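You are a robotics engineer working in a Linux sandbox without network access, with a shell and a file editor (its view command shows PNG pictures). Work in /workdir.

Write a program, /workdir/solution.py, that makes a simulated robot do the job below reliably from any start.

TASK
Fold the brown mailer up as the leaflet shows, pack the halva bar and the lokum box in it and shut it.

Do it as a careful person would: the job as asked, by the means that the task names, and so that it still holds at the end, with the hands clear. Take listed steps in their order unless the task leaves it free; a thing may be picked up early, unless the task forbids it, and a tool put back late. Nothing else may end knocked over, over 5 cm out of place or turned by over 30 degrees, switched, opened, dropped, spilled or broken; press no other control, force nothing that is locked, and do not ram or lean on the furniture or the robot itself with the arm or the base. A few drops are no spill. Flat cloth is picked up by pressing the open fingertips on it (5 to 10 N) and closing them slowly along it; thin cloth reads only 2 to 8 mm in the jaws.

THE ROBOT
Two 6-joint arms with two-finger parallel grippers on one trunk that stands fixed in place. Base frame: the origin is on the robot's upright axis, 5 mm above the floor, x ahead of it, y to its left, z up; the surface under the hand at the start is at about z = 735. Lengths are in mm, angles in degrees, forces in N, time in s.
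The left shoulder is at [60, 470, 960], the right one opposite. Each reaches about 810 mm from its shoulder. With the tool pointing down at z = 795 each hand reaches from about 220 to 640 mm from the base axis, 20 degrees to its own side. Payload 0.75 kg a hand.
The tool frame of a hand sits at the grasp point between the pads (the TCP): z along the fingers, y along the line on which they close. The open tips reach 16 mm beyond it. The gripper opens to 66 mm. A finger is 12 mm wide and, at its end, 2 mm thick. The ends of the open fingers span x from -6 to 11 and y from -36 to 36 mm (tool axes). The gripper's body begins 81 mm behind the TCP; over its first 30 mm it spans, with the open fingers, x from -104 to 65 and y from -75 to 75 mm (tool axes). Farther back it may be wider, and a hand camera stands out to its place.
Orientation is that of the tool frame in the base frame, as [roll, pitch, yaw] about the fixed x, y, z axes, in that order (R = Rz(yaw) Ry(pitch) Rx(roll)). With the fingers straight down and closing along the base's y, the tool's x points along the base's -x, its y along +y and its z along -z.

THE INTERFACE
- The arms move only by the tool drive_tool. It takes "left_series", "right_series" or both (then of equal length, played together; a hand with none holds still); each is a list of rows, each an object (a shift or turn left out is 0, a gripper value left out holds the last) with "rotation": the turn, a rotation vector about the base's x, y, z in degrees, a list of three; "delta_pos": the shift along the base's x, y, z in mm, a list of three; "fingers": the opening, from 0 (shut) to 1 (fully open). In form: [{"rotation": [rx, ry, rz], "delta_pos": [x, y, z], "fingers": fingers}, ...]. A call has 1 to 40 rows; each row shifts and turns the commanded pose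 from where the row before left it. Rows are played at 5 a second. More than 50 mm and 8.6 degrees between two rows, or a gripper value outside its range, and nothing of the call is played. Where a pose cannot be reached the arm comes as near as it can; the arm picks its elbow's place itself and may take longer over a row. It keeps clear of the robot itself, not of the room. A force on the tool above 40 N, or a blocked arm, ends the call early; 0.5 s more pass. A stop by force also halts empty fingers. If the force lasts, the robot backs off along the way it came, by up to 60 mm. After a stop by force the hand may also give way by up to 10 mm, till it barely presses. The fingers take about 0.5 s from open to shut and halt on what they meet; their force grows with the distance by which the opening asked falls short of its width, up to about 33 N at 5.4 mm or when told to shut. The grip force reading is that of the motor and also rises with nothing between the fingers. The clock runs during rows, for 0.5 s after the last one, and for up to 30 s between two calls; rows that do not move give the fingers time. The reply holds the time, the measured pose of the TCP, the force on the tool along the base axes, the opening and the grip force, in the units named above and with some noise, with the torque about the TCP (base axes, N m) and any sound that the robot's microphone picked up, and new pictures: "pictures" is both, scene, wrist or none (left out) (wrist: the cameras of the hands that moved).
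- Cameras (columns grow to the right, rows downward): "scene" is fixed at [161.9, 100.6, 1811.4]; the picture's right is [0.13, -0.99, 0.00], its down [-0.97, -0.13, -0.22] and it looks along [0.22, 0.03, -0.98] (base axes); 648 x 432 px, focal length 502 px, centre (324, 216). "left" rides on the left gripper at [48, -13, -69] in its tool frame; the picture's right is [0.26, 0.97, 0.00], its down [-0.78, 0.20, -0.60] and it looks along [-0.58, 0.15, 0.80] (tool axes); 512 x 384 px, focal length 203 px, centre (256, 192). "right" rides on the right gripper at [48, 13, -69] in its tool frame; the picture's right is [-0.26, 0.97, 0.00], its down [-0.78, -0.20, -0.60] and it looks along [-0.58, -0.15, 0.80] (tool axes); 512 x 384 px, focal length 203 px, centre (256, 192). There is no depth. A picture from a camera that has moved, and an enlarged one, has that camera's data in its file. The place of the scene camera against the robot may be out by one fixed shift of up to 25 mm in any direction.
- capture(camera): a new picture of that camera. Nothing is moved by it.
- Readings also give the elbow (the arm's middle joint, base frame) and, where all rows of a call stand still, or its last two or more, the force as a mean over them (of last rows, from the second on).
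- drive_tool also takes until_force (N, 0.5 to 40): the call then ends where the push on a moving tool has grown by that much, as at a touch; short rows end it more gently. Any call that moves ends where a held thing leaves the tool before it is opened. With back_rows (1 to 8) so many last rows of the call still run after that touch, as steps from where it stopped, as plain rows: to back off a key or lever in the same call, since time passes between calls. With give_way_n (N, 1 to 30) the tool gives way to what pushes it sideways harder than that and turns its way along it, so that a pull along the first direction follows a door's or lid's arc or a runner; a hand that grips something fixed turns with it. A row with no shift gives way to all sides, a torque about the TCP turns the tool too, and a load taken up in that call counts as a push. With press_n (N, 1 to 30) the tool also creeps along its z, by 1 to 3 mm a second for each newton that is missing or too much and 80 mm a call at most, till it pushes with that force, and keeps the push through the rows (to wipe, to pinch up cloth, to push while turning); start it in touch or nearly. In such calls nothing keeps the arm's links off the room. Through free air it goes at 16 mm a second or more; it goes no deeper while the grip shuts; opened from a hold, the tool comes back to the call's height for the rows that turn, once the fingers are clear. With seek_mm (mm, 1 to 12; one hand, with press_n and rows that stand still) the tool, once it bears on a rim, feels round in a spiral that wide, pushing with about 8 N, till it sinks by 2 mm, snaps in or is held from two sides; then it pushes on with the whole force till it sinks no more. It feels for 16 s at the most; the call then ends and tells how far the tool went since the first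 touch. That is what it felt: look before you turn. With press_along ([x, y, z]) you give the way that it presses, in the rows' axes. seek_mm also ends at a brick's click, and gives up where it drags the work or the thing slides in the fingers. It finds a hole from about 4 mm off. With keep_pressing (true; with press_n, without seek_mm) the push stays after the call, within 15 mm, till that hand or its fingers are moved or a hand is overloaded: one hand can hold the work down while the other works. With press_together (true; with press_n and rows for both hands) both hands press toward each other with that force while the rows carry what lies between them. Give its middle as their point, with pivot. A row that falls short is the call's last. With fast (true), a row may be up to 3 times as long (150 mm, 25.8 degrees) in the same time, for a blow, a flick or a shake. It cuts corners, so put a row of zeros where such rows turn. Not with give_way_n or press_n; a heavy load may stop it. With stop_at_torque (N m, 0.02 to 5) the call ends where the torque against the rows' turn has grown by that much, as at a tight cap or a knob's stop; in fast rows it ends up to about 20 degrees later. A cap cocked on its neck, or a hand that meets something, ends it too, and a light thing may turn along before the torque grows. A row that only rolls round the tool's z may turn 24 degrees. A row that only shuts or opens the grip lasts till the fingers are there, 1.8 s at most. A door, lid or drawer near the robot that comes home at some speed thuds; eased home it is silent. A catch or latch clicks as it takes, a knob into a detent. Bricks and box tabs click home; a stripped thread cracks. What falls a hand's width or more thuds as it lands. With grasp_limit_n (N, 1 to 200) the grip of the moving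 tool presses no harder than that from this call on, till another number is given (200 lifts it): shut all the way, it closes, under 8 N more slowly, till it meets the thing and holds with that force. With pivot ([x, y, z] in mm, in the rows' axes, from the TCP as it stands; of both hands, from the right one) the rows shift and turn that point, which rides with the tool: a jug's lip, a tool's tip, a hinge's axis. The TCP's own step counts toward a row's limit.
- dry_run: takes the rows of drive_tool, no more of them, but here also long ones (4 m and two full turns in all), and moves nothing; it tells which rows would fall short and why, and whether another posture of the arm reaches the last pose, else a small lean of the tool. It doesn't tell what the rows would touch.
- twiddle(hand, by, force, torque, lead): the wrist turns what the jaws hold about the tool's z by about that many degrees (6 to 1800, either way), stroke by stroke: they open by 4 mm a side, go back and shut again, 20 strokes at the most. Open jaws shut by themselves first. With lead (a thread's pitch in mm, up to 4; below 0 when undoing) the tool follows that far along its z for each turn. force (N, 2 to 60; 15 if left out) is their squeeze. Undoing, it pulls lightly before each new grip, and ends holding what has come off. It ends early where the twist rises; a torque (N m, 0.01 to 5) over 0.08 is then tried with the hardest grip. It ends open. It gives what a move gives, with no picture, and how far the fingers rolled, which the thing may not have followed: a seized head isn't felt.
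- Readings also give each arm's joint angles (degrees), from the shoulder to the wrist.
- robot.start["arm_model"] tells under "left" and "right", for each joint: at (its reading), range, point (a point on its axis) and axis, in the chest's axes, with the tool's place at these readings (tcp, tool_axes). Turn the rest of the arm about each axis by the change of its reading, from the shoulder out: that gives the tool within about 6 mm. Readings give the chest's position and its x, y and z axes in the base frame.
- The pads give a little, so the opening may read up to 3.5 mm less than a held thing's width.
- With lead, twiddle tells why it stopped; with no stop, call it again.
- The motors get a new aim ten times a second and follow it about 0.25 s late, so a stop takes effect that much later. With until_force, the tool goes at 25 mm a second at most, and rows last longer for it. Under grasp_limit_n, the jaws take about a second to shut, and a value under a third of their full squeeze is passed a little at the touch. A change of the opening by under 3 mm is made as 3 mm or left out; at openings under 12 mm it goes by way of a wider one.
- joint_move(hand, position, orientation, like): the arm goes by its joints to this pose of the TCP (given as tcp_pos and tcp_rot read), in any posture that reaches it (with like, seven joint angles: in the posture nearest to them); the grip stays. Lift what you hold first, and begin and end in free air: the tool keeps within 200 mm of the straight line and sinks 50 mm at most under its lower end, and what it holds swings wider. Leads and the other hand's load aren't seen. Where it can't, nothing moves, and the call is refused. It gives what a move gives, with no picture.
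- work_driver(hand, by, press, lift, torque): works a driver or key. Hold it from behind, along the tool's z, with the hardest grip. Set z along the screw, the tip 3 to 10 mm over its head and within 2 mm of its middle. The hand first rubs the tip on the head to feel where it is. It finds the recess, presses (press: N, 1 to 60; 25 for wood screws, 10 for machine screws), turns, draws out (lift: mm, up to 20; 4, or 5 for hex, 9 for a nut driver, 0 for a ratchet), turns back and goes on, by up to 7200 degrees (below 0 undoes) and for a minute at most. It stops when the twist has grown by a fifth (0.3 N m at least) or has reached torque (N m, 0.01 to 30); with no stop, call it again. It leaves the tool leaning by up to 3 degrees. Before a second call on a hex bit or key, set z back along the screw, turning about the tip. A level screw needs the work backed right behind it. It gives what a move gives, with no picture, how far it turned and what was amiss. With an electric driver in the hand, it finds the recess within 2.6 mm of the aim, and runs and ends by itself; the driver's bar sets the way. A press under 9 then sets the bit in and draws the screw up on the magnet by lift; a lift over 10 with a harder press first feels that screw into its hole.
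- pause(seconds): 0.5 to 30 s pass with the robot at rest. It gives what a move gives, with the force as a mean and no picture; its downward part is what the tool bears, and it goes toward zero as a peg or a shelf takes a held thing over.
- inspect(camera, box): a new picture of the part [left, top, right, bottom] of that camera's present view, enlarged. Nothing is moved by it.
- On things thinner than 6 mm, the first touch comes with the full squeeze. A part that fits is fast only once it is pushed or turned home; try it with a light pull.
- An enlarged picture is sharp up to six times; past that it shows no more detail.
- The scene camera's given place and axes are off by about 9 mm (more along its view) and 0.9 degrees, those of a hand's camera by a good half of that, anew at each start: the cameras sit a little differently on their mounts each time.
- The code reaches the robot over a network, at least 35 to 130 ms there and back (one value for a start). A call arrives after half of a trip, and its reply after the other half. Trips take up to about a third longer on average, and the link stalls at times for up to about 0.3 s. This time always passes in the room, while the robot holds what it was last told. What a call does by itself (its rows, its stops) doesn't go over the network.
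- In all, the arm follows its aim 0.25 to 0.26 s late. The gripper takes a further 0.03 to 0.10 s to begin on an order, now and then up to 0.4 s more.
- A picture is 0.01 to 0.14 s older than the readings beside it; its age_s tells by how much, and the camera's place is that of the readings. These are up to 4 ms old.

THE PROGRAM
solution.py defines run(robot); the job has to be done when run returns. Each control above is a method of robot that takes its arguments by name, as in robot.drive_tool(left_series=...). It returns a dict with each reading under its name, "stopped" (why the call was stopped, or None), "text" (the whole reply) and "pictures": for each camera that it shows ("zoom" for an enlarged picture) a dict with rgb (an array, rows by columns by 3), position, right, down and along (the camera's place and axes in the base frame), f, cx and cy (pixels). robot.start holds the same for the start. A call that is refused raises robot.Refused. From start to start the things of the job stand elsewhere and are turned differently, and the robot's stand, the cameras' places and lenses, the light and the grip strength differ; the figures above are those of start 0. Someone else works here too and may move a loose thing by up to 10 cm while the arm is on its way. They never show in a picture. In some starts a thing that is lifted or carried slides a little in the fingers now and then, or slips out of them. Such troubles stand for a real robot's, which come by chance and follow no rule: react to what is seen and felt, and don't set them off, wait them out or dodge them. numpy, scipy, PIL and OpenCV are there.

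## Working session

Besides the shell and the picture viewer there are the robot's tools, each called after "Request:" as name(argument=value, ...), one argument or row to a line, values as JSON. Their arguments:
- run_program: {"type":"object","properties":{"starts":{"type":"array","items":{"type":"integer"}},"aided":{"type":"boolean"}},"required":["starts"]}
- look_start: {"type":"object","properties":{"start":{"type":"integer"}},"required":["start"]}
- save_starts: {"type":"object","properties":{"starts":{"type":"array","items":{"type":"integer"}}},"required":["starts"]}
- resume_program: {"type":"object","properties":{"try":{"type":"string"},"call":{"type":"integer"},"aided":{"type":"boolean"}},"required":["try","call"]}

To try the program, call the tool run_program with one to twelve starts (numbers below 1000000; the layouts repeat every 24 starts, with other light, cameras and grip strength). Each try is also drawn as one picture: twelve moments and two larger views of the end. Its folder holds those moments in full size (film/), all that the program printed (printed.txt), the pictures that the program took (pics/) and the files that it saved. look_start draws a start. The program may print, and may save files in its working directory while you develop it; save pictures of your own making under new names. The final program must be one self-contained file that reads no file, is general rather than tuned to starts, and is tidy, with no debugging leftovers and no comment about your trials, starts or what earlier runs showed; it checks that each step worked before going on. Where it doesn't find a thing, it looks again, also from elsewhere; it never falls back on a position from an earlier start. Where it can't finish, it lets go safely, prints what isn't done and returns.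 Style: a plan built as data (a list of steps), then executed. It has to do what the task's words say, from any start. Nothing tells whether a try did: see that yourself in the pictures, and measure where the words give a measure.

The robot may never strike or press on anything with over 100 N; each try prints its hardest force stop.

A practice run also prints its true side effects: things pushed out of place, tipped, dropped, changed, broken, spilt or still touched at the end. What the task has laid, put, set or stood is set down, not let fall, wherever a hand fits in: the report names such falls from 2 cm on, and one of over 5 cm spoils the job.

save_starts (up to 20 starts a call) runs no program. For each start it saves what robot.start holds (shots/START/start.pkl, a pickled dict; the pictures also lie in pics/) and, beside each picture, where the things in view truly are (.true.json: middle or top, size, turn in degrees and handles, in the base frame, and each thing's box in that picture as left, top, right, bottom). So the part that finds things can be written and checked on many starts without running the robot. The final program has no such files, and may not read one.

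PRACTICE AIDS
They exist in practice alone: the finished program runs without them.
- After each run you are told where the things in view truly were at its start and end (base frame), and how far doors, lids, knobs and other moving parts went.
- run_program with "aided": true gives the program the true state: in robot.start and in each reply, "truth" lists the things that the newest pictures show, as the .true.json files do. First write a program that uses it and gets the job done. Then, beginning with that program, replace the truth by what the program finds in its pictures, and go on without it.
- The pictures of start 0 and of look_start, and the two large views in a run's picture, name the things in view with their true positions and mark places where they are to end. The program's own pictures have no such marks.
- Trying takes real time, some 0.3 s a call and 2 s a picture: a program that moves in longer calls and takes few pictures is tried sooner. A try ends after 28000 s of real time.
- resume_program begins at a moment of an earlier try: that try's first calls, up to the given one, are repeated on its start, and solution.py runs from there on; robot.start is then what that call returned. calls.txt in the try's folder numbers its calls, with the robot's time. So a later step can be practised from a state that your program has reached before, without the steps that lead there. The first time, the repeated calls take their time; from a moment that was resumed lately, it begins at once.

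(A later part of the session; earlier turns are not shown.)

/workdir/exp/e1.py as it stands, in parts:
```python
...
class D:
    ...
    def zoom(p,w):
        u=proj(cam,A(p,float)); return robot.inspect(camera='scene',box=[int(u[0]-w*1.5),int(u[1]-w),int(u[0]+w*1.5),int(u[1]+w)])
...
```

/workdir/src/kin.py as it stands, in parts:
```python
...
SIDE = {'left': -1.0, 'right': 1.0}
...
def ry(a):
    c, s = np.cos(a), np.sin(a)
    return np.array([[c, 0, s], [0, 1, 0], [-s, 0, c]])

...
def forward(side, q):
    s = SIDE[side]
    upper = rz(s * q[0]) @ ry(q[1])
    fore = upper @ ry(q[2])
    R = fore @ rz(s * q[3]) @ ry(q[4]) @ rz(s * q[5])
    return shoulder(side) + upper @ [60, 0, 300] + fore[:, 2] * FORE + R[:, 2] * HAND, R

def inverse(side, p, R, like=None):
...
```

View /workdir/view/a.png

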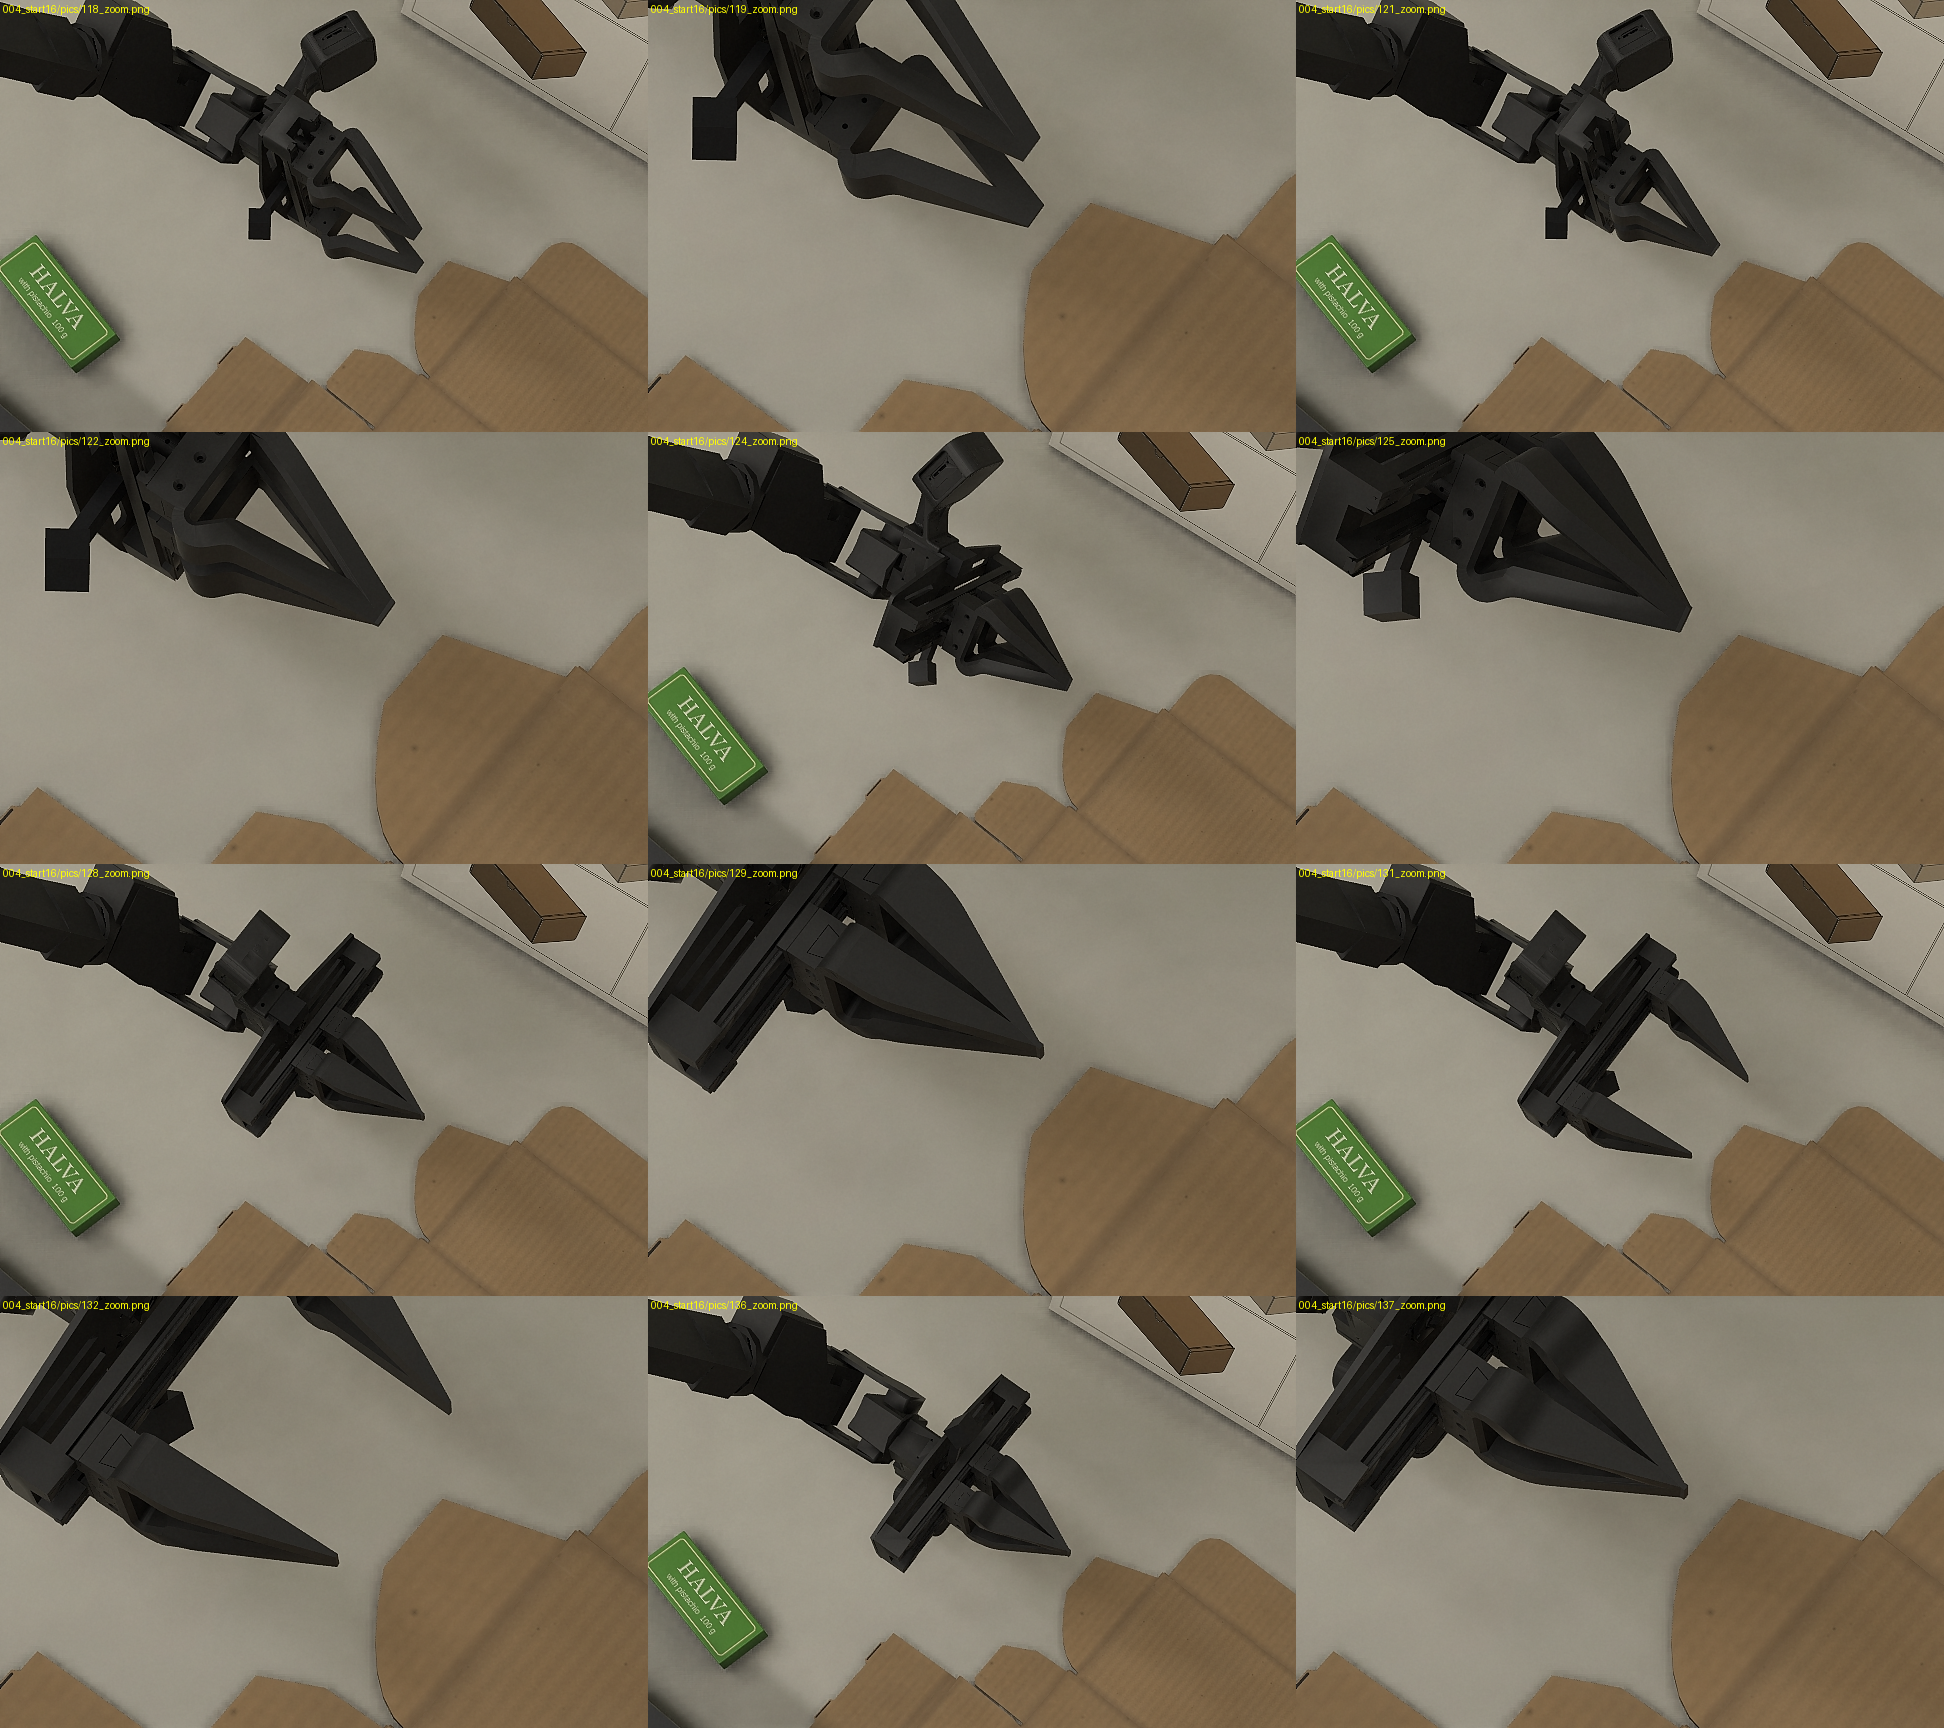

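```bash
cd /workdir; cat > tools/an1.py <<'E'
import sys,pickle; sys.path.insert(0,'/workdir/src')
from kin import *
np.set_printoptions(suppress=True,precision=2,linewidth=220,floatmode='fixed',sign=' ')
L=pickle.load(open(sys.argv[1],'rb'))
def pose(r,h): return np.array(r[h+'_tcp_pos']), Rotation.from_euler('xyz',r[h+'_tcp_rot'],degrees=True).as_matrix()
def jac(h,q):
    p,R=forward(h,q); J=np.zeros((6,6))
    for j in range(6):
        p2,R2=forward(h,q+1e-5*np.eye(6)[j]); J[:3,j]=(p2-p)/1e-5/1000; J[3:,j]=Rotation.from_matrix(R2@R.T).as_rotvec()/1e-5
    return J
h=sys.argv[2]
for i,e in list(enumerate(L))[int(sys.argv[3]):int(sys.argv[4])]:
    r=e['r']; q=np.radians(np.delete(r[h+'_joint angles'],2))
    qm=inverse(h,*pose(r,h),q); qc=inverse(h,*e['cmd'][h],q)
    tau=jac(h,qm).T@np.r_[r[h+'_ft_force'],r[h+'_ft_torque']]
    print(i,e['tag'],np.degrees(qm-qc),tau,(pose(r,h)[0]-e['cmd'][h][0]).round(1), round(r['time_s'],1))
E
python3 tools/an1.py runs/004_start16/log.pkl right 52 95;  python3 tools/an1.py runs/004_start16/log.pkl left 0 24
```

```text
52 ax2-1 [-0.75 -0.33 -0.24  1.14  1.23 -0.77] [ 0.22  0.38  1.98  0.14  0.81  0.10] [-3.70  2.10  2.80] 47.0
53 rand [-0.25 -1.26  1.38  0.47  0.11 -0.68] [-0.44 -0.08  1.92 -0.40  1.16 -0.11] [-5.50 -4.50  2.20] 51.2
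54 rand [-0.00 -1.31  0.68  0.51  0.21 -0.43] [ 0.24 -1.54 -1.53  0.24 -0.31  0.05] [-2.80 -0.50  6.10] 52.0
55 rand [ 0.25 -0.43  0.35  0.17  0.31  0.22] [ 0.23 -0.34 -2.23  0.29 -0.97  0.04] [-3.50  0.60  1.10] 52.9
56 rand [ 0.19 -1.39  1.61  0.84 -0.34 -0.25] [ 0.63  0.48  2.58 -0.09  1.36  0.07] [-7.10 -1.10  3.00] 53.8
57 rand [-0.07  0.04 -0.16 -0.50  0.02  0.06] [-0.60  0.32 -2.02  0.26 -0.39  0.06] [ 0.90  0.10  0.30] 55.4
58 rand [-0.23 -0.97  1.13  1.45 -0.27 -0.63] [-0.41  0.07  2.03 -0.24  0.40 -0.03] [-2.00 -4.10  2.20] 56.3
59 rand [-0.10 -0.99  1.06  0.63  0.07 -0.11] [-0.40 -0.16  2.13 -0.15  0.86  0.00] [-3.40 -3.90  2.00] 57.2
60 rand [-0.11 -1.00  1.06 -0.91 -0.38  1.06] [-0.11 -0.22  1.87 -0.15  0.78 -0.04] [-1.20 -4.60  2.50] 58.3
61 rand [ 0.17 -0.63  0.72  0.35 -0.28 -0.15] [ 0.06  0.49 -1.92  0.22 -1.21  0.11] [-3.10 -0.70  1.10] 60.2
62 rand [ 0.11 -0.11  0.82  0.29  0.23 -0.01] [ 0.60  2.04  1.44  0.09  0.21  0.05] [-5.70 -2.80 -3.10] 61.0
63 rand [-0.66 -0.37  0.29  1.52  0.38 -1.59] [-0.40  0.32 -1.71 -0.05 -0.97 -0.04] [-0.60 -2.20  1.10] 61.8
64 rand [-0.63 -0.57  0.09  0.29  0.60 -0.87] [-0.30  0.18 -2.28 -0.14 -1.33 -0.13] [ 1.30 -3.10  2.80] 62.6
65 rand [ 0.68 -1.01  0.89 -0.41 -0.09  0.83] [ 1.06  0.35  2.74 -0.06  1.54  0.02] [-6.20  0.80  2.90] 64.7
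66 rand [ 0.07  0.31  0.08 -0.23  0.12  0.30] [-0.85  1.12 -1.22 -0.15 -1.25 -0.05] [-1.30 -0.70 -3.10] 65.5
67 rand [ 0.28 -0.02  0.08 -0.88  0.40  1.31] [-0.40  0.28 -2.47  0.23 -1.40  0.06] [-2.60 -0.50 -1.20] 66.3
68 rand [ 0.11  0.03  0.02 -0.40  0.50  0.69] [-0.49  0.56 -1.99 -0.04 -1.17 -0.06] [-1.90 -0.70 -1.20] 67.1
69 rand [ 0.09 -0.74  0.22 -2.38  0.46  2.72] [-0.34  0.03 -2.08  0.12 -0.68  0.05] [-1.90 -0.30  2.80] 69.0
70 rand [-0.23 -1.50  0.94 -2.94  0.19  2.92] [-0.05  0.53  2.17 -0.16  0.29 -0.06] [-2.30 -4.00  4.80] 70.3
71 rand [ 0.41 -1.54  0.49 -0.40  0.22  0.19] [ 0.32 -1.06 -1.01  0.13  0.21  0.07] [-2.50  2.30  7.80] 71.3
72 rand [  -5.02   -2.70   -3.94   98.99   18.63 -102.17] [-0.28 -0.21 -0.05 -0.02 -0.07 -0.03] [  9.80   7.50  19.30] 72.2
73 rand [-2.22  1.54 -4.71  5.05  8.12 -3.49] [ 0.42  0.39  2.31 -0.24  1.19 -0.03] [  2.20   7.80  16.00] 74.5
74 rand [-3.05  1.36 -5.43  5.91  8.27 -4.36] [-0.04 -0.67 -1.01  0.07 -0.25 -0.04] [  7.90   7.30  18.90] 75.5
75 rand [-2.97  0.95 -4.31  6.79  7.58 -5.44] [ 0.23  0.54  2.47 -0.21  1.43 -0.07] [  3.00   4.10  14.90] 76.4
76 rand [-3.14  0.54 -5.40  7.83  8.50 -7.22] [-0.49 -1.10 -1.35 -0.17 -0.41 -0.14] [  8.10   7.80  20.10] 77.2
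77 rand [-1.15  1.18 -5.96 -5.53 10.18  7.23] [ 1.12  0.22  2.08 -0.28  1.10  0.03] [  1.90   7.40  16.40] 78.8
78 rand [-1.11  1.98 -6.82 -6.18 10.36  7.80] [-0.22  0.20 -1.27  0.32 -0.65  0.05] [  5.00  10.00  14.90] 79.8
79 rand [-2.04  2.41 -6.90 -6.92 10.57  8.23] [-0.46  0.62 -1.87  0.31 -1.12  0.01] [  7.90   5.50  11.40] 80.7
80 rand [-1.40  2.65 -6.46 -5.10 10.52  6.49] [ 0.39  1.64  0.32 -0.05 -0.41 -0.02] [ 3.40  8.80  9.20] 81.6
81 rand [-2.26  1.16 -5.02  5.25  8.87 -3.05] [-0.16  0.13  2.41 -0.38  1.48 -0.04] [  3.20   3.10  15.30] 83.2
82 rand [-0.98  1.59 -5.61  3.90  9.00 -1.00] [ 0.70  0.50  2.68 -0.05  1.64  0.10] [  0.60   9.30  14.70] 84.1
83 rand [-1.28  1.60 -6.35  3.65  9.43 -1.02] [ 0.52 -1.83 -1.27  0.43 -0.02  0.04] [  5.50   9.00  18.40] 84.9
84 rand [-2.11  1.28 -5.72  5.17  9.89 -2.86] [ 0.31  0.28  2.62 -0.24  1.75 -0.04] [  2.80   4.00  17.20] 85.7
85 rand [-2.62  2.41 -5.41  2.93  9.04 -1.12] [-0.77  0.61 -2.01  0.20 -1.47  0.03] [  7.40   4.50  11.10] 87.4
86 rand [-2.77  1.59 -5.50  1.90  9.82 -0.22] [-0.27 -0.26 -1.79  0.28 -0.93  0.00] [  8.20   5.00  16.00] 88.3
87 rand [-2.21  0.99 -5.16  1.34  9.06  0.46] [-0.03 -1.50 -0.97  0.31 -0.05  0.06] [  7.70   8.20  19.40] 89.3
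88 rand [-2.56  1.80 -3.97  3.05  8.14 -1.67] [ 0.12  1.16  1.37 -0.43  0.22 -0.09] [  4.00   3.60  11.10] 90.1
89 rand [-0.73  4.07 -6.37 -1.39  9.11  4.56] [ 0.01  1.63  0.75 -0.37 -0.52  0.06] [ 1.30  6.90  5.90] 91.7
90 rand [-1.37  4.12 -6.72 -0.97  9.68  3.29] [-0.51  1.38 -0.31 -0.29 -0.90 -0.14] [ 4.60  6.10  8.20] 92.5
91 rand [-1.90  4.15 -7.10 -1.36  9.96  3.42] [-1.56  0.70 -1.97  0.11 -1.70 -0.11] [ 8.00  5.10  9.30] 93.5
92 rand [-2.15  3.88 -7.57 -2.64 10.39  4.84] [-1.69  0.80 -2.10  0.41 -1.69  0.16] [ 9.40  6.40  9.70] 94.7
93  [ 1.24  5.15 -7.68  2.39  9.50  2.85] [ 0.16  0.20  2.28  0.15  1.04  0.11] [  6.50  12.20  17.50] 98.5
94 show [ 1.20  5.16 -7.67  2.16  9.52  2.76] [ 0.20  0.55  1.95  0.19  0.73  0.06] [  6.10  11.30  17.40] 102.5
0  [ 0.00  0.00  0.00  0.00  0.00  0.00] [-0.02  0.13 -0.02  0.00 -0.09  0.03] [ 0.00  0.00  0.00] 0.0
1  [-0.59 -0.15 -0.22  1.00  1.40 -0.51] [-0.18  0.55  2.65 -0.12  1.24  0.11] [-3.90 -2.40  1.90] 3.8
2 zero [-0.64  0.06 -0.40  1.15  1.54 -0.74] [ 0.19  0.69  2.61  0.14  1.04  0.10] [-3.30 -2.50  1.90] 5.5
3 zero [-0.64  0.06 -0.40  1.15  1.54 -0.74] [ 0.39  0.63  2.35  0.29  0.91  0.06] [-3.30 -2.50  1.90] 6.3
4 zero [-0.64  0.06 -0.40  1.15  1.54 -0.74] [ 0.48  0.63  2.63  0.36  1.09  0.06] [-3.30 -2.50  1.90] 7.1
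5 ax01 [-0.80  0.10 -0.39  1.11  1.59 -0.91] [-0.14  0.49  2.34 -0.18  1.18  0.00] [-3.70 -1.70  1.70] 8.0
6 ax01 [-0.96  0.24 -0.34  1.11  1.40 -1.07] [-0.36  0.65  2.67 -0.41  1.28 -0.08] [-3.20 -0.70  0.80] 8.8
7 ax01 [-1.09  0.30 -0.36  1.11  1.35 -1.11] [-0.33  0.33  2.38 -0.42  1.29 -0.11] [-3.10  0.00  0.60] 9.6
8 ax01 [-1.17  0.36 -0.45  1.15  1.29 -1.09] [-0.19  0.71  2.73 -0.28  1.25 -0.12] [-2.60  0.50  0.80] 10.5
9 ax01 [-1.30  0.15 -0.21  1.11  1.35 -1.22] [-0.29  0.55  2.44 -0.40  1.19 -0.16] [-4.20  0.70  0.50] 11.3
10 ax01 [-1.19  0.12 -0.11  1.12  1.27 -1.11] [-0.49  0.35  2.07 -0.51  1.11 -0.11] [-4.10  0.20  0.10] 12.2
11 ax01 [-1.17  0.12 -0.26  1.07  1.29 -1.10] [-0.10  0.64  2.66 -0.17  1.21 -0.07] [-3.80  0.50  0.90] 13.0
12 ax01 [-1.24  0.10 -0.33  1.07  1.37 -1.16] [-0.15  0.72  2.62 -0.25  1.07 -0.09] [-4.00  0.80  1.30] 13.8
13 ax0-1 [-1.03  0.45 -0.64  1.07  1.34 -0.95] [-0.18  0.54  1.37 -0.26  0.51 -0.11] [-1.90  0.50  1.30] 14.7
14 ax0-1 [-0.88  0.82 -0.98  1.07  1.30 -0.80] [-0.21  0.33  0.01 -0.24 -0.25 -0.08] [ 0.20  0.50  1.30] 15.5
15 ax0-1 [-0.74  1.16 -1.27  1.07  1.26 -0.67] [-0.22  0.17 -1.07 -0.26 -0.89 -0.05] [ 2.10  0.50  1.30] 16.3
16 ax0-1 [-0.66  1.04 -1.45  1.08  1.24 -0.58] [-0.04 -0.25 -2.54 -0.01 -1.45  0.04] [ 2.60  0.20  2.80] 17.2
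17 ax0-1 [-0.63  0.91 -1.50  1.11  1.33 -0.55] [ 0.49 -0.08 -2.33  0.44 -1.49  0.08] [ 2.30 -0.20  3.70] 18.0
18 ax0-1 [-0.66  0.90 -1.45  1.11  1.29 -0.58] [ 0.09 -0.31 -2.30  0.19 -1.32  0.16] [ 2.20 -0.10  3.50] 18.9
19 ax0-1 [-0.57  0.90 -1.27  1.13  1.33 -0.49] [ 0.27 -0.10 -2.03  0.30 -1.07  0.13] [ 1.70 -0.80  2.60] 19.8
20 ax0-1 [-0.39  0.93 -1.25  1.07  1.16 -0.31] [ 0.26 -0.38 -2.42  0.28 -1.19  0.11] [ 2.50 -1.20  2.40] 20.6
21 ax11 [-0.44  0.64 -1.12  1.07  1.32 -0.46] [ 0.15 -0.29 -1.25  0.22 -0.56  0.15] [ 0.90 -1.50  3.00] 21.4
22 ax11 [-0.28  0.46 -0.96  1.10  1.26 -0.30] [ 0.26 -0.21 -0.76  0.28 -0.25  0.12] [ 0.60 -2.50  3.00] 22.2
23 ax11 [-0.54  0.31 -0.81  1.09  1.27 -0.46] [ 0.06 -0.09  0.56  0.08  0.48  0.09] [-0.60 -1.70  2.90] 23.1
```

```bash
cd /workdir; cat > tools/an2.py <<'E'
import sys,pickle; sys.path.insert(0,'/workdir/src')
from kin import *
from scipy.optimize import least_squares
np.set_printoptions(suppress=True,precision=2,linewidth=220,floatmode='fixed',sign=' ')
L=pickle.load(open(sys.argv[1],'rb'))
def pose(r,h): return np.array(r[h+'_tcp_pos']), Rotation.from_euler('xyz',r[h+'_tcp_rot'],degrees=True).as_matrix()
def jac(h,q):
    p,R=forward(h,q); J=np.zeros((6,6))
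    for j in range(6):
        p2,R2=forward(h,q+1e-5*np.eye(6)[j]); J[:3,j]=(p2-p)/1e-5/1000; J[3:,j]=Rotation.from_matrix(R2@R.T).as_rotvec()/1e-5
    return J
h=sys.argv[2]
R0=pose(L[0]['r'],h)[1].T@ry(np.pi)
off=np.array(eval(sys.argv[5]))
prev=None
for i,e in list(enumerate(L))[int(sys.argv[3]):int(sys.argv[4])]:
    r=e['r']; q=np.radians(np.delete(r[h+'_joint angles'],2))
    qm=inverse(h,*pose(r,h),q); qc=inverse(h,e['cmd'][h][0]+off,e['cmd'][h][1]@(R0 if int(sys.argv[6]) else np.eye(3)),q)
    J=jac(h,qm)
    F=np.array(r[h+'_ft_force'])
    # F=pinv(Jp^T) tau  -> Jp Jp^T F = Jp tau ; wrist tau=0
    t3=np.linalg.solve(J[:3,:3],J[:3]@J[:3].T@F)
    print(i,e['tag'],np.degrees(qm-qc),t3,np.degrees(qm-prev) if prev is not None else '',np.degrees(qm).round(0))
    prev=qm
E
python3 tools/an2.py runs/004_start16/log.pkl left 50 102 "[0,0,0]" 0
```

```text
50 ax2-1 [-1.16  0.84 -1.50  1.16  1.55 -1.15] [-0.30  0.53 -3.42]  [-22.00 -19.00 104.00   1.00  96.00 -22.00]
51 ax2-1 [-1.19  0.83 -1.56  1.16  1.63 -1.09] [-0.02  0.55 -3.11] [-0.03 -0.04  0.34  0.00 -0.30  0.06] [-22.00 -19.00 104.00   1.00  95.00 -22.00]
52 ax2-1 [-1.17  0.86 -1.49  1.12  1.62 -1.08] [ 0.24  0.69 -2.60] [ 0.02  0.01  0.47 -0.04 -0.39  0.01] [-22.00 -19.00 105.00   1.00  95.00 -22.00]
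53 rand [-0.74 -0.92  2.05  2.26 -0.17 -2.63] [ 1.10 -0.30  2.78] [ 56.07  41.83  12.85  46.84 -69.91  18.97] [ 34.00  23.00 118.00  48.00  25.00  -3.00]
54 rand [-0.82 -0.45  0.94  2.37  0.50 -2.59] [-0.91 -0.47 -1.87] [  1.42   0.17   3.58  12.92  -3.25 -12.80] [ 36.00  23.00 121.00  61.00  22.00 -15.00]
55 rand [-0.16 -0.96  0.88  1.75  0.52 -2.10] [-0.02 -1.45 -1.36] [ -0.54   0.98   0.27  10.13  -0.54 -10.95] [ 35.00  24.00 121.00  71.00  21.00 -26.00]
56 rand [-0.81  0.15  0.88  4.25  0.63 -4.87] [-0.88  1.34 -1.76] [ 3.09 -1.40  1.71 -6.45 -6.73 10.15] [ 38.00  23.00 123.00  65.00  14.00 -16.00]
57 rand [-0.03  0.03  0.36  1.33 -0.08 -0.77] [-0.81  0.93 -1.80] [-14.98 -23.47  19.11   6.74  25.12 -10.23] [ 23.00  -0.00 142.00  71.00  40.00 -27.00]
58 rand [-0.64 -0.29  1.31  0.47  0.22 -0.40] [-0.29  2.16  2.25] [ 0.77 -2.05 -0.21 -2.58  1.90  4.56] [ 24.00  -3.00 142.00  69.00  41.00 -22.00]
59 rand [-0.26 -0.24  1.34  0.31  0.39 -0.22] [ 0.30  1.22  1.52] [ 0.02 -1.46 -0.06  3.84  0.16 -1.48] [ 24.00  -4.00 142.00  73.00  42.00 -23.00]
60 rand [-0.84 -0.57  0.17  0.24  1.03 -0.36] [-1.45  0.99 -1.96] [ 2.79 -5.76  1.86 -3.04 -5.77  7.17] [ 27.00 -10.00 144.00  70.00  36.00 -16.00]
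61 rand [-0.17 -1.28  1.88  0.84  0.23 -0.58] [ 1.67 -0.41  3.40] [-13.31  33.12 -29.92  -7.18  16.16  -2.44] [ 14.00  23.00 114.00  62.00  52.00 -19.00]
62 rand [-0.47 -0.02  0.77  0.23  0.53 -0.10] [-1.68  0.96 -3.17] [ 0.04 -0.69  3.69  1.67 -1.74 -2.47] [ 14.00  23.00 118.00  64.00  50.00 -21.00]
63 rand [-0.33 -1.33  2.14  0.39 -0.04 -0.15] [ 1.86 -1.18  3.09] [-2.40  0.64 -0.08  1.72  3.44 -4.63] [ 11.00  23.00 117.00  66.00  54.00 -26.00]
64 rand [-0.24 -0.77  2.05  0.98  0.20 -1.14] [ 1.05  0.60  2.72] [-0.81  0.08 -0.83 -3.18  0.21  5.72] [ 10.00  23.00 117.00  63.00  54.00 -20.00]
65 rand [-0.70  0.38  1.05  1.04  0.45 -1.40] [-0.82  2.31  1.25] [ 19.80  -8.67  -2.69 -26.15 -22.07  35.23] [  30.00   15.00  114.00   36.00   32.00   15.00]
66 rand [-0.21 -0.75  0.24  0.11  0.23 -0.48] [ 0.45 -1.75 -1.92] [ -2.14   0.88   0.57  13.91   0.09 -14.03] [  28.00   16.00  115.00   50.00   32.00    1.00]
67 rand [-0.44 -0.90  1.94  1.85 -0.01 -2.51] [ 0.96 -0.14  3.46] [-2.34  0.50 -1.82 -2.19  4.09  2.56] [  26.00   16.00  113.00   48.00   36.00    4.00]
68 rand [-0.69 -0.11  1.43  1.14  0.11 -1.96] [-0.67  1.04 -0.11] [ 1.25  0.01 -0.08 -0.46 -1.97  2.21] [  27.00   16.00  113.00   48.00   34.00    6.00]
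69 rand [-0.57 -0.91  1.62  1.49 -0.60 -1.68] [-0.83  0.42  4.20] [ 20.81   1.01  -7.10 -51.36   6.13  37.46] [ 48.00  17.00 105.00  -4.00  40.00  43.00]
70 rand [-0.14 -0.75  0.97  1.03 -0.30 -1.57] [ 0.15 -0.87 -0.34] [ 0.07  0.03 -0.06 -0.48 -2.93  3.34] [ 48.00  17.00 105.00  -4.00  37.00  47.00]
71 rand [-0.74 -1.01  1.79  1.35 -0.79 -1.02] [-0.62  0.18  4.17] [ 1.32  3.08 -3.90 -4.37  6.05 -0.47] [ 49.00  20.00 102.00  -9.00  43.00  46.00]
72 rand [-0.39 -1.29  1.68 -1.70  0.47 -2.06] [-0.30 -0.24  3.89] [-0.04  0.56 -0.39  1.55 -0.01  0.01] [ 49.00  21.00 101.00  -7.00  43.00  46.00]
73 rand [-0.14 -1.68  1.12 -1.39 -0.12 -0.83] [ 1.58 -0.75  3.87] [-28.88  -1.11   3.63  48.26  25.40 -45.25] [  20.00   20.00  105.00   41.00   69.00    1.00]
74 rand [-0.93 -1.31  0.48 -0.94  0.73 -1.63] [ 0.53 -0.01  4.52] [ 0.62  0.36 -3.33 -1.86  0.47  2.86] [  21.00   20.00  101.00   39.00   69.00    4.00]
75 rand [-0.53 -0.40 -0.16 -1.14  0.57 -0.79] [-1.18  0.88 -4.00] [-0.03  0.04  1.39 -0.49 -2.49 -3.44] [  21.00   20.00  103.00   39.00   67.00    0.00]
76 rand [-0.39 -1.60  1.32 -0.67 -0.26 -1.78] [ 0.84  0.25  4.20] [ 1.94  1.01 -0.94 -2.62 -0.34  2.54] [  23.00   21.00  102.00   36.00   66.00    3.00]
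77 rand [-0.50 -1.14  0.32 -2.55 -0.44  0.58] [-1.58  0.87 -3.09] [  1.76  -5.34  21.85  30.39 -21.05 -22.01] [ 25.00  16.00 124.00  67.00  45.00 -19.00]
78 rand [-0.05 -2.26  0.73 -1.36 -1.15 -0.55] [ 0.10 -1.83 -1.72] [ -4.13   1.95   0.61   9.87   6.53 -12.25] [ 20.00  18.00 124.00  77.00  52.00 -31.00]
79 rand [-0.74 -1.94  1.65 -0.81 -0.62 -1.37] [ 0.80 -0.46  2.71] [ 0.37  0.11 -1.75 -0.92 -0.22  1.06] [ 21.00  18.00 123.00  76.00  52.00 -30.00]
80 rand [-0.11 -2.14  1.82 -0.78 -1.25 -1.30] [ 1.83 -0.44  3.39] [-0.05  0.80 -1.92 -0.86  1.08  0.73] [ 21.00  19.00 121.00  75.00  53.00 -30.00]
81 rand [-0.62 -2.18  1.01 -0.95 -0.63 -1.29] [-0.32 -1.61 -1.66] [  0.05   3.99   9.69  26.16 -14.78 -40.21] [ 21.00  23.00 130.00 101.00  38.00 -70.00]
82 rand [-0.44 -2.17  2.39  0.53 -0.36 -3.13] [ 1.37 -0.12  2.50] [-0.11  1.85 -2.41 -5.78 -3.21  2.02] [ 21.00  25.00 128.00  95.00  35.00 -68.00]
83 rand [-0.46 -1.13  1.04 -0.51 -0.68 -1.47] [-1.15  1.44 -1.79] [-2.70 -1.28  2.32 -0.98  2.34 -3.72] [ 18.00  23.00 130.00  94.00  37.00 -71.00]
84 rand [-0.51 -2.38  2.11 -0.16 -0.78 -2.42] [ 1.13 -0.95  1.15] [-2.73  1.07  0.27 -0.13  2.09 -0.44] [ 15.00  24.00 131.00  94.00  39.00 -72.00]
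85 rand [-0.92 -0.66  0.91 -1.83  0.09 -0.93] [-0.15  2.46  2.50] [  3.67 -17.39  -3.11 -38.33  -5.41  49.19] [ 19.00   7.00 127.00  56.00  34.00 -23.00]
86 rand [-0.89 -1.58  1.24 -1.51  0.17 -1.32] [ 0.43  0.03  2.92] [ 1.64  0.24 -2.49 -2.78 -1.72  4.62] [ 21.00   7.00 125.00  53.00  32.00 -18.00]
87 rand [-0.58 -1.77  1.59 -0.96 -0.51 -1.04] [ 0.95  0.12  3.52] [-0.02  0.33 -1.63 -4.81  3.17 -1.33] [ 21.00   7.00 123.00  48.00  35.00 -19.00]
88 rand [-0.20 -0.71  1.45 -0.71 -0.64 -2.13] [ 0.20  1.64  0.75] [-2.00 -0.38 -0.47 -2.34  6.85  1.88] [ 19.00   7.00 123.00  46.00  42.00 -18.00]
89 rand [-0.42 -1.38  1.43 -2.10  0.64 -0.76] [-0.47  0.20  3.58] [ 13.81   9.41  -9.82 -45.46 -14.44  63.41] [  32.00   16.00  113.00    0.00   28.00   46.00]
90 rand [-0.05 -1.20  1.25 -2.60  0.29 -0.09] [ 0.82  0.61  4.22] [-1.84  1.38 -1.49  2.15  1.12 -3.52] [  31.00   18.00  112.00    2.00   29.00   42.00]
91 rand [-0.16  0.07  0.00 -2.14  0.92 -0.26] [ 0.57  0.72 -3.00] [-0.22 -0.70  2.65 -1.38 -2.83 -4.04] [  30.00   17.00  114.00    1.00   26.00   38.00]
92 rand [-0.76 -1.10  0.27 -2.06  0.44 -1.55] [-0.54 -1.76 -1.95] [ 0.02  1.03  2.37 -0.10 -6.27  3.09] [  30.00   18.00  117.00    1.00   20.00   41.00]
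93  [-0.13  0.66 -1.50  0.21  0.61 -2.42] [ 0.52 -0.33  3.11] [-51.02 -36.97 -11.91  -0.78  74.23 -64.40] [-21.00 -19.00 105.00   0.00  94.00 -23.00]
94 show [-1.08 -1.96  1.81 -0.65 -1.43 -0.72] [ 1.35 -2.41  1.54] [ 42.23  55.53   7.21 108.75 -16.81 -38.51] [ 22.00  37.00 112.00 109.00  77.00 -61.00]
95 show [-1.14 -1.71  1.56 -0.24 -1.20 -0.90] [ 0.11 -1.03  1.19] [-0.05  0.25 -0.25  0.42  0.23 -0.19] [ 21.00  37.00 112.00 109.00  77.00 -62.00]
96 show [-0.91 -1.00  1.44  0.37 -0.33 -1.08] [ 1.50 -1.92  2.03] [  0.23   0.71  -0.11   0.61   0.87 -45.18] [  22.00   38.00  111.00  110.00   78.00 -107.00]
97 show [-0.88 -0.36  0.72 -0.12  0.78 -1.18] [ 0.66 -1.80  0.81] [  0.03   0.64  -0.73  -0.50   1.10 -45.10] [  22.00   38.00  111.00  109.00   79.00 -152.00]
98 show [-0.86 -0.39  0.80 -0.01  0.74 -1.47] [ 0.96 -1.76  1.04] [ 0.02 -0.03  0.08  0.12 -0.04 -0.29] [  22.00   38.00  111.00  110.00   79.00 -152.00]
99  [-0.82 -0.43  1.25  0.30 -1.17 -2.20] [-0.77  2.13 -0.19] [ 0.04 -0.04  0.45  0.31 -1.90 89.26] [ 22.00  38.00 111.00 110.00  77.00 -63.00]
100 show [-0.83 -0.99  0.89 -2.26 -1.66 -0.47] [ 0.87  1.51  1.95] [-0.01 -0.56 -0.36 -2.56 -0.50 91.73] [  22.00   38.00  111.00  107.00   77.00   29.00]
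```

```bash
cd /workdir; cat > tools/an3.py <<'E'
import sys,pickle; sys.path.insert(0,'/workdir/src')
from kin import *
from scipy.optimize import least_squares
np.set_printoptions(suppress=True,precision=3,linewidth=220,floatmode='fixed',sign=' ')
L=pickle.load(open('runs/004_start16/log.pkl','rb'))
def pose(r,h): return np.array(r[h+'_tcp_pos']), Rotation.from_euler('xyz',r[h+'_tcp_rot'],degrees=True).as_matrix()
def jac(h,q):
    p,R=forward(h,q); J=np.zeros((6,6))
    for j in range(6):
        p2,R2=forward(h,q+1e-5*np.eye(6)[j]); J[:3,j]=(p2-p)/1e-5/1000; J[3:,j]=Rotation.from_matrix(R2@R.T).as_rotvec()/1e-5
    return J
rows=[]
for h in SIDE:
  pr=None
  for i,e in enumerate(L):
    r=e['r']; q=np.radians(np.delete(r[h+'_joint angles'],2)); p,R=pose(r,h)
    J=jac(h,q); w=np.r_[r[h+'_ft_force'],r[h+'_ft_torque']]
    cur=(J,w,p,R,e['cmd'][h])
    if pr is not None and np.abs(e['cmd'][h][0]-pr[4][0]).sum()>0 and not(h=='right' and i==72):
        dc=e['cmd'][h][0]-pr[4][0]; dR=e['cmd'][h][1]@pr[4][1].T
        rows.append((pr[0],pr[1],J,w,p-pr[2]-dc,np.degrees(Rotation.from_matrix(R@(dR@pr[3]).T).as_rotvec()),i,h))
    pr=cur
def mA(J,w,x):
    t=J.T@w; return J@(t*x[:6])
def mB(J,w,x):
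    t=np.r_[np.linalg.solve(J[:3,:3],J[:3]@J[:3].T@w[:3]),0,0,0]; return J@(t*x[:6])
def mC(J,w,x):
    t=J[:3].T@w[:3]; t2=J[3:].T@w[3:]; return J@(t*x[:6]+t2*x[6:])
for m in (mA,mB,mC):
    def f(x): return np.concatenate([(m(J,w,x)-m(J0,w0,x))[:3]*1000-dp for J0,w0,J,w,dp,dr,*_ in rows])
    s=least_squares(f,np.ones(12)*.005,loss='soft_l1'); print(m.__name__,1/s.x,s.fun.reshape(-1,3)[49:].std(0),np.std([r[4] for r in rows[49:]],0))
print(np.std([r[5] for r in rows[49:]],0))
E
python3 tools/an3.py
```

```text
mA [  331.749   149.823 -2197.226    57.192   128.161   200.000   200.000   200.000   200.000   200.000   200.000   200.000] [ 2.149  2.918  2.706] [ 3.680  3.393  4.324]
mB [ 264.530  153.895  778.416  200.000  200.000  200.000  200.000  200.000  200.000  200.000  200.000  200.000] [ 2.057  2.941  2.790] [ 3.680  3.393  4.324]
mC [ 383.852  141.117 3651.062   88.387  162.572  -15.083  -36.404   23.436  -60.189   85.804   24.174  200.000] [ 2.058  2.540  2.528] [ 3.680  3.393  4.324]
[ 0.594  0.636  0.554]
```

```bash
cd /workdir; cat > tools/common.py <<'E'
import sys,json,glob,pickle,os; sys.path.insert(0,'/workdir/src')
import numpy as np, cv2
from PIL import Image
np.set_printoptions(suppress=True,precision=2,linewidth=220)
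def loadpic(f):
    c={k:(np.array(v) if isinstance(v,list) else v) for k,v in json.load(open(f[:-4]+'.json')).items()}
    c['rgb']=np.array(Image.open(f).convert('RGB')); return c
def proj(c,p):
    d=p-c['position']; z=d@c['along']; return np.stack([c['cx']+c['f']*(d@c['right'])/z,c['cy']+c['f']*(d@c['down'])/z],-1)
def truth(s):
    T={}
    for c in ('scene','left','right'):
        for t in json.load(open(f'/workdir/shots/{s}/pics/000_{c}.true.json'))['things']: T[t['name']]=t
    return T
E
cat > tools/rect.py <<'E'
from common import *
fs=sorted(glob.glob('/workdir/runs/004_start16/pics/*zoom.png'))[:6]
S=4
xs=np.arange(-20,245,1/S); ys=np.arange(305,-135,-1/S)
X,Y=np.meshgrid(xs,ys); a=np.radians(-89.7)
P=np.stack([293+X*np.cos(a)-Y*np.sin(a),-2.2+X*np.sin(a)+Y*np.cos(a),X*0+739],-1)
out=np.zeros(X.shape+(3,),np.uint8)
for f in fs:
    c=loadpic(f); u=(proj(c,P)-.5).astype(np.float32)
    im=cv2.remap(c['rgb'],u[...,0],u[...,1],cv2.INTER_CUBIC); ok=(u[...,0]>2)&(u[...,0]<645)&(u[...,1]>2)&(u[...,1]<429)
    out[ok]=im[ok]
for x in range(-20,245,20):
    for y in range(-120,305,20):
        cv2.circle(out,(int((x+20)*S),int((305-y)*S)),1,(0,0,255),-1)
    cv2.putText(out,str(x),(int((x+20)*S)-10,12),0,.4,(255,0,0))
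for y in range(-120,305,20): cv2.putText(out,str(y),(0,int((305-y)*S)),0,.4,(255,0,0))
Image.fromarray(out).save('/workdir/view/a.png')
E
python3 tools/rect.py
```

```text
(no output)
```

View /workdir/view/a.png

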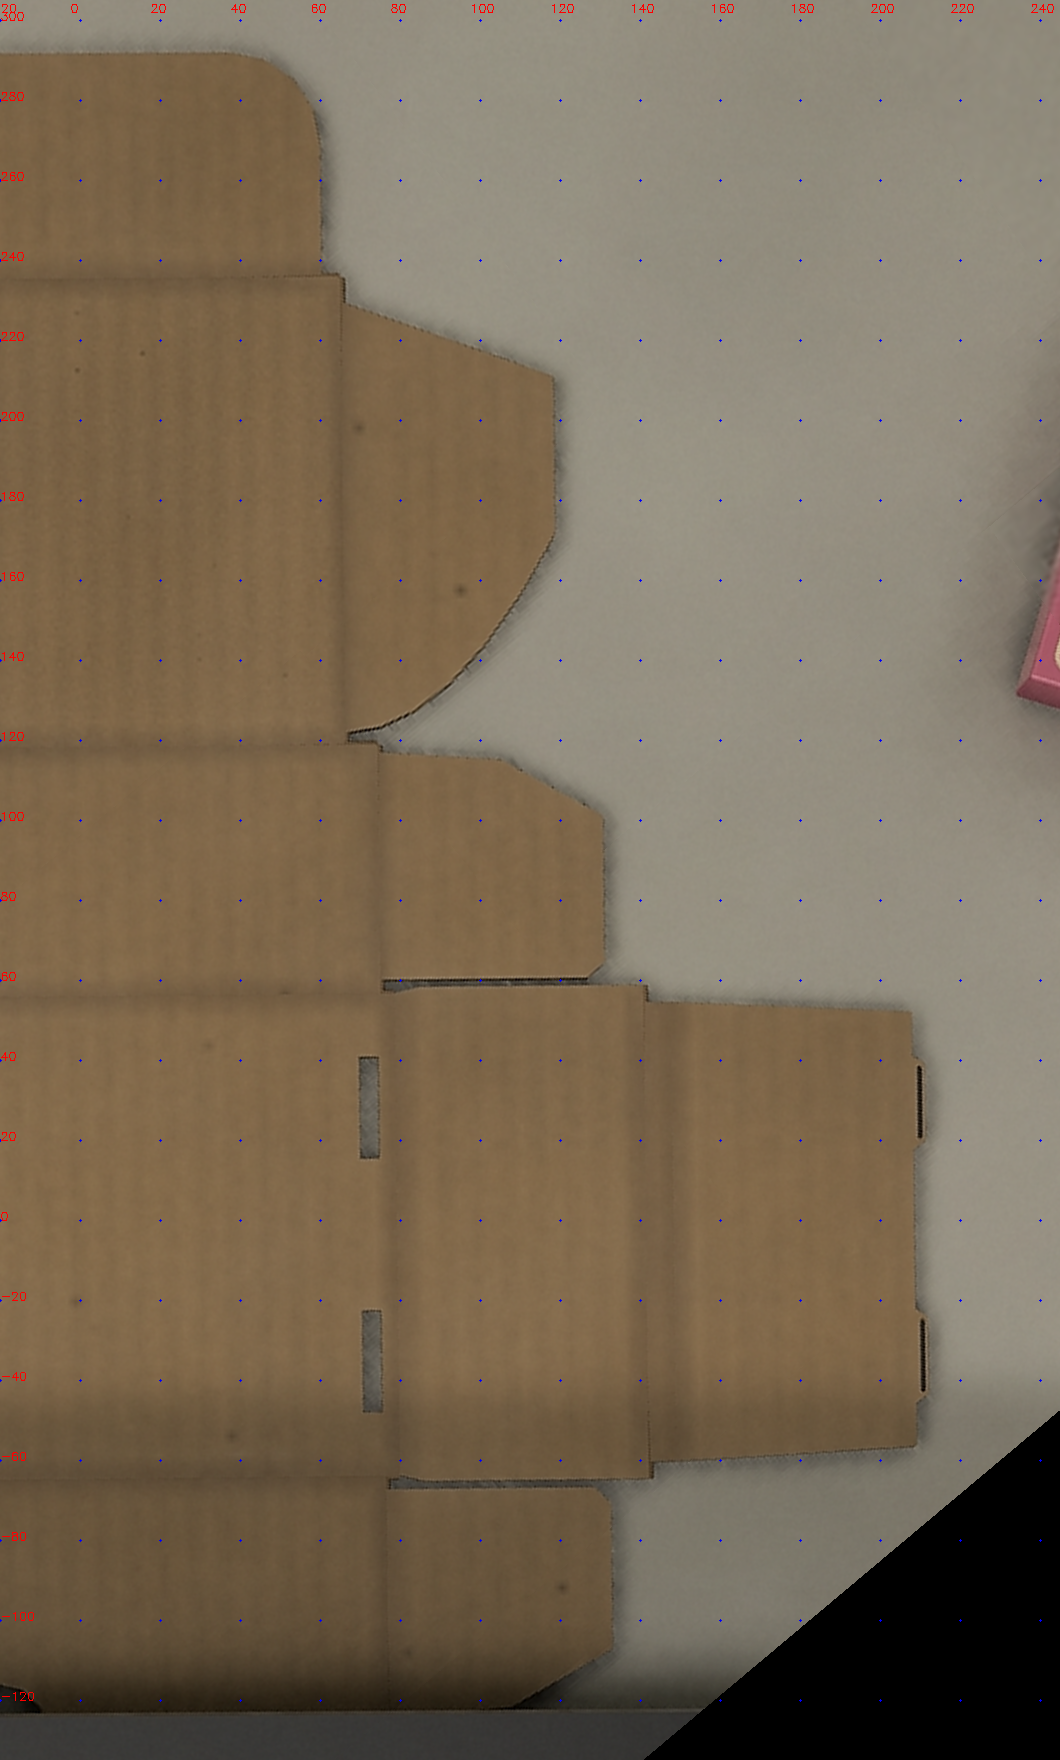

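```bash
cd /workdir; cat > exp/dev.py <<'E'
import pickle
A=lambda *v: np.array(v,float)
rad=np.radians
np.set_printoptions(suppress=True,precision=1,linewidth=200)
TIP=16.0
def aim(z,x):
    z=np.array(z,float); z/=np.linalg.norm(z); x=np.array(x,float); x-=z*(x@z); x/=np.linalg.norm(x)
    return np.column_stack([x,np.cross(z,x),z])
def lean(tilt,az,x=(-1,0,0)):
    return aim([np.sin(rad(tilt))*np.cos(rad(az)),np.sin(rad(tilt))*np.sin(rad(az)),-np.cos(rad(tilt))],x)
def proj(c,p):
    d=p-c['position']; z=d@c['along']; return np.array([c['cx']+c['f']*(d@c['right'])/z,c['cy']+c['f']*(d@c['down'])/z])
SH={'left':'L','right':'R','outer':'o','inner':'i','wall':'W','top':'t','back':'b','front':'f','ear':'E','lid':'lid','wing':'wg','tuck':'tuck','flap':''}
class D:
    def __init__(s,robot):
        s.robot=robot; s.r=robot.start; s.cmd={h:s.pose(h) for h in SIDE}; s.log=[]; s.n=0
        s.cam=robot.start.get('pictures',{}).get('scene') or robot.capture(camera='scene')['pictures']['scene']
    def pose(s,h):
        R=Rotation.from_euler('xyz',s.r[h+'_tcp_rot'],degrees=True).as_matrix()
        return np.array(s.r[h+'_tcp_pos'])+R[:,2]*TIP,R
    def go(s,tag='',step=30,turn=6,f={},rebase=False,quiet=False,**kw):
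        paths={h:kw.pop(h) for h in SIDE if h in kw}
        paths={h:(w if isinstance(w,list) else [w]) for h,w in paths.items()}
        if rebase:
            for h in paths: s.cmd[h]=s.pose(h)
        rows={h:[] for h in paths}
        for k in range(max(map(len,paths.values()))):
            n=1
            tg={h:w[min(k,len(w)-1)] for h,w in paths.items()}
            tg={h:(t if isinstance(t,tuple) else (t,s.cmd[h][1])) for h,t in tg.items()}
            for h,(p,R) in tg.items():
                n=max(n,int(np.ceil(np.linalg.norm(p-s.cmd[h][0])/step)),int(np.ceil(np.degrees(Rotation.from_matrix(R@s.cmd[h][1].T).magnitude())/turn)))
            for h,(p,R) in tg.items():
                p0,R0=s.cmd[h]; rv=Rotation.from_matrix(R@R0.T).as_rotvec()/n; dR=Rotation.from_rotvec(rv).as_matrix()
                for i in range(n):
                    R1=dR@R0
                    row={'delta_pos':((p-p0)/n-(R1[:,2]-R0[:,2])*TIP).tolist(),'rotation':np.degrees(rv).tolist()}
                    if h in f: row['fingers']=f[h]
                    rows[h].append(row); R0=R1
                s.cmd[h]=(np.array(p,float),R)
        N=len(next(iter(rows.values())))
        for i in range(0,N,40):
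            s.r=s.robot.drive_tool(**{h+'_series':r[i:i+40] for h,r in rows.items()},**kw); s.n+=1
            ex=[l for l in s.r['text'].split('\n') if not l.startswith(('time_s','left_','right_','chest','left joints','right joints'))]
            if ex or s.r['stopped']: print('   !',ex)
            if s.r['stopped']:
                for h in paths: s.cmd[h]=s.pose(h)
                break
        s.log.append(dict(tag=tag,cmd=dict(s.cmd),r={k:v for k,v in s.r.items() if k!='pictures'}))
        if not quiet: print(s.n,tag,*[f"{h[0]} {s.pose(h)[0]} e{s.pose(h)[0]-s.cmd[h][0]} F{s.r[h+'_ft_force']} w{s.r[h+'_width']}" for h in paths])
        return s.r
    def settle(s,tag='settle',n=2,**tg):
        tg={h:(t if isinstance(t,tuple) else (t,s.cmd[h][1])) for h,t in tg.items()}
        s.go(tag,quiet=True,**tg)
        for i in range(n): s.go(tag,rebase=True,quiet=i<n-1,**tg)
    def see(s,p=None,w=110,tag=''):
        if p is None: r=s.robot.capture(camera='scene')
        elif isinstance(p,str): r=s.robot.capture(camera=p)
        else:
            u=proj(s.cam,np.array(p,float)); u=np.clip(u,[w*1.5,w],[648-w*1.5,432-w])
            r=s.robot.inspect(camera='scene',box=[int(u[0]-w*1.5),int(u[1]-w),int(u[0]+w*1.5),int(u[1]+w)])
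        s.n+=1; return s.tell(r,tag)
    def tell(s,r,tag=''):
        T={t['name']:t for t in r.get('truth',[])}
        m=T.get('brown mailer'); s.T=T
        ang={''.join(SH[w] for w in n.split()[2:]):t['now'] for n,t in sorted(T.items()) if 'now' in t}
        print(s.n,'   SEE',tag,m and (m['centre'],m['yaw'],m['tilt']),' '.join(f'{k}={v:.0f}' for k,v in ang.items() if abs(v)>.4))
        return ang
E
cat > exp/e2.py <<'E'
def run(robot):
    d=D(robot); Z=736.
    RL=lean(40,-90); RR=lean(35,90)
    d.settle(left=(A(293,245,Z+25),RL),right=(A(293,-50,Z+25),RR))
    d.go('r down',right=A(293,-50,Z-12),step=5)
    for z in (10,5,0,-4,-8): d.go('l down',left=A(293,245,Z+z),step=5)
    d.see([293,200,740],50)
    z0=d.pose('left')[0][2]
    d.go('l',left=A(293,245,z0-3),step=5)
    for y in (235,230,225,220,215,210): d.go('l in',left=A(293,y,z0-3),step=3)
    d.see([293,200,740],50); d.see('left')
    arc=lambda a,r: A(293,96+r*np.cos(rad(a)),z0+r*np.sin(rad(a)))
    for a in (4,8,14,20,30):
        d.go('arc',left=arc(a,114),step=3); d.see([293,150,740],60)
    d.see('left')
    d.go('out',left=arc(30,150),step=3); d.see([293,150,740],60)
    robot.pause(seconds=10); d.see()
E
cat src/kin.py exp/dev.py exp/e2.py > solution.py
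```

```text
(no output)
```

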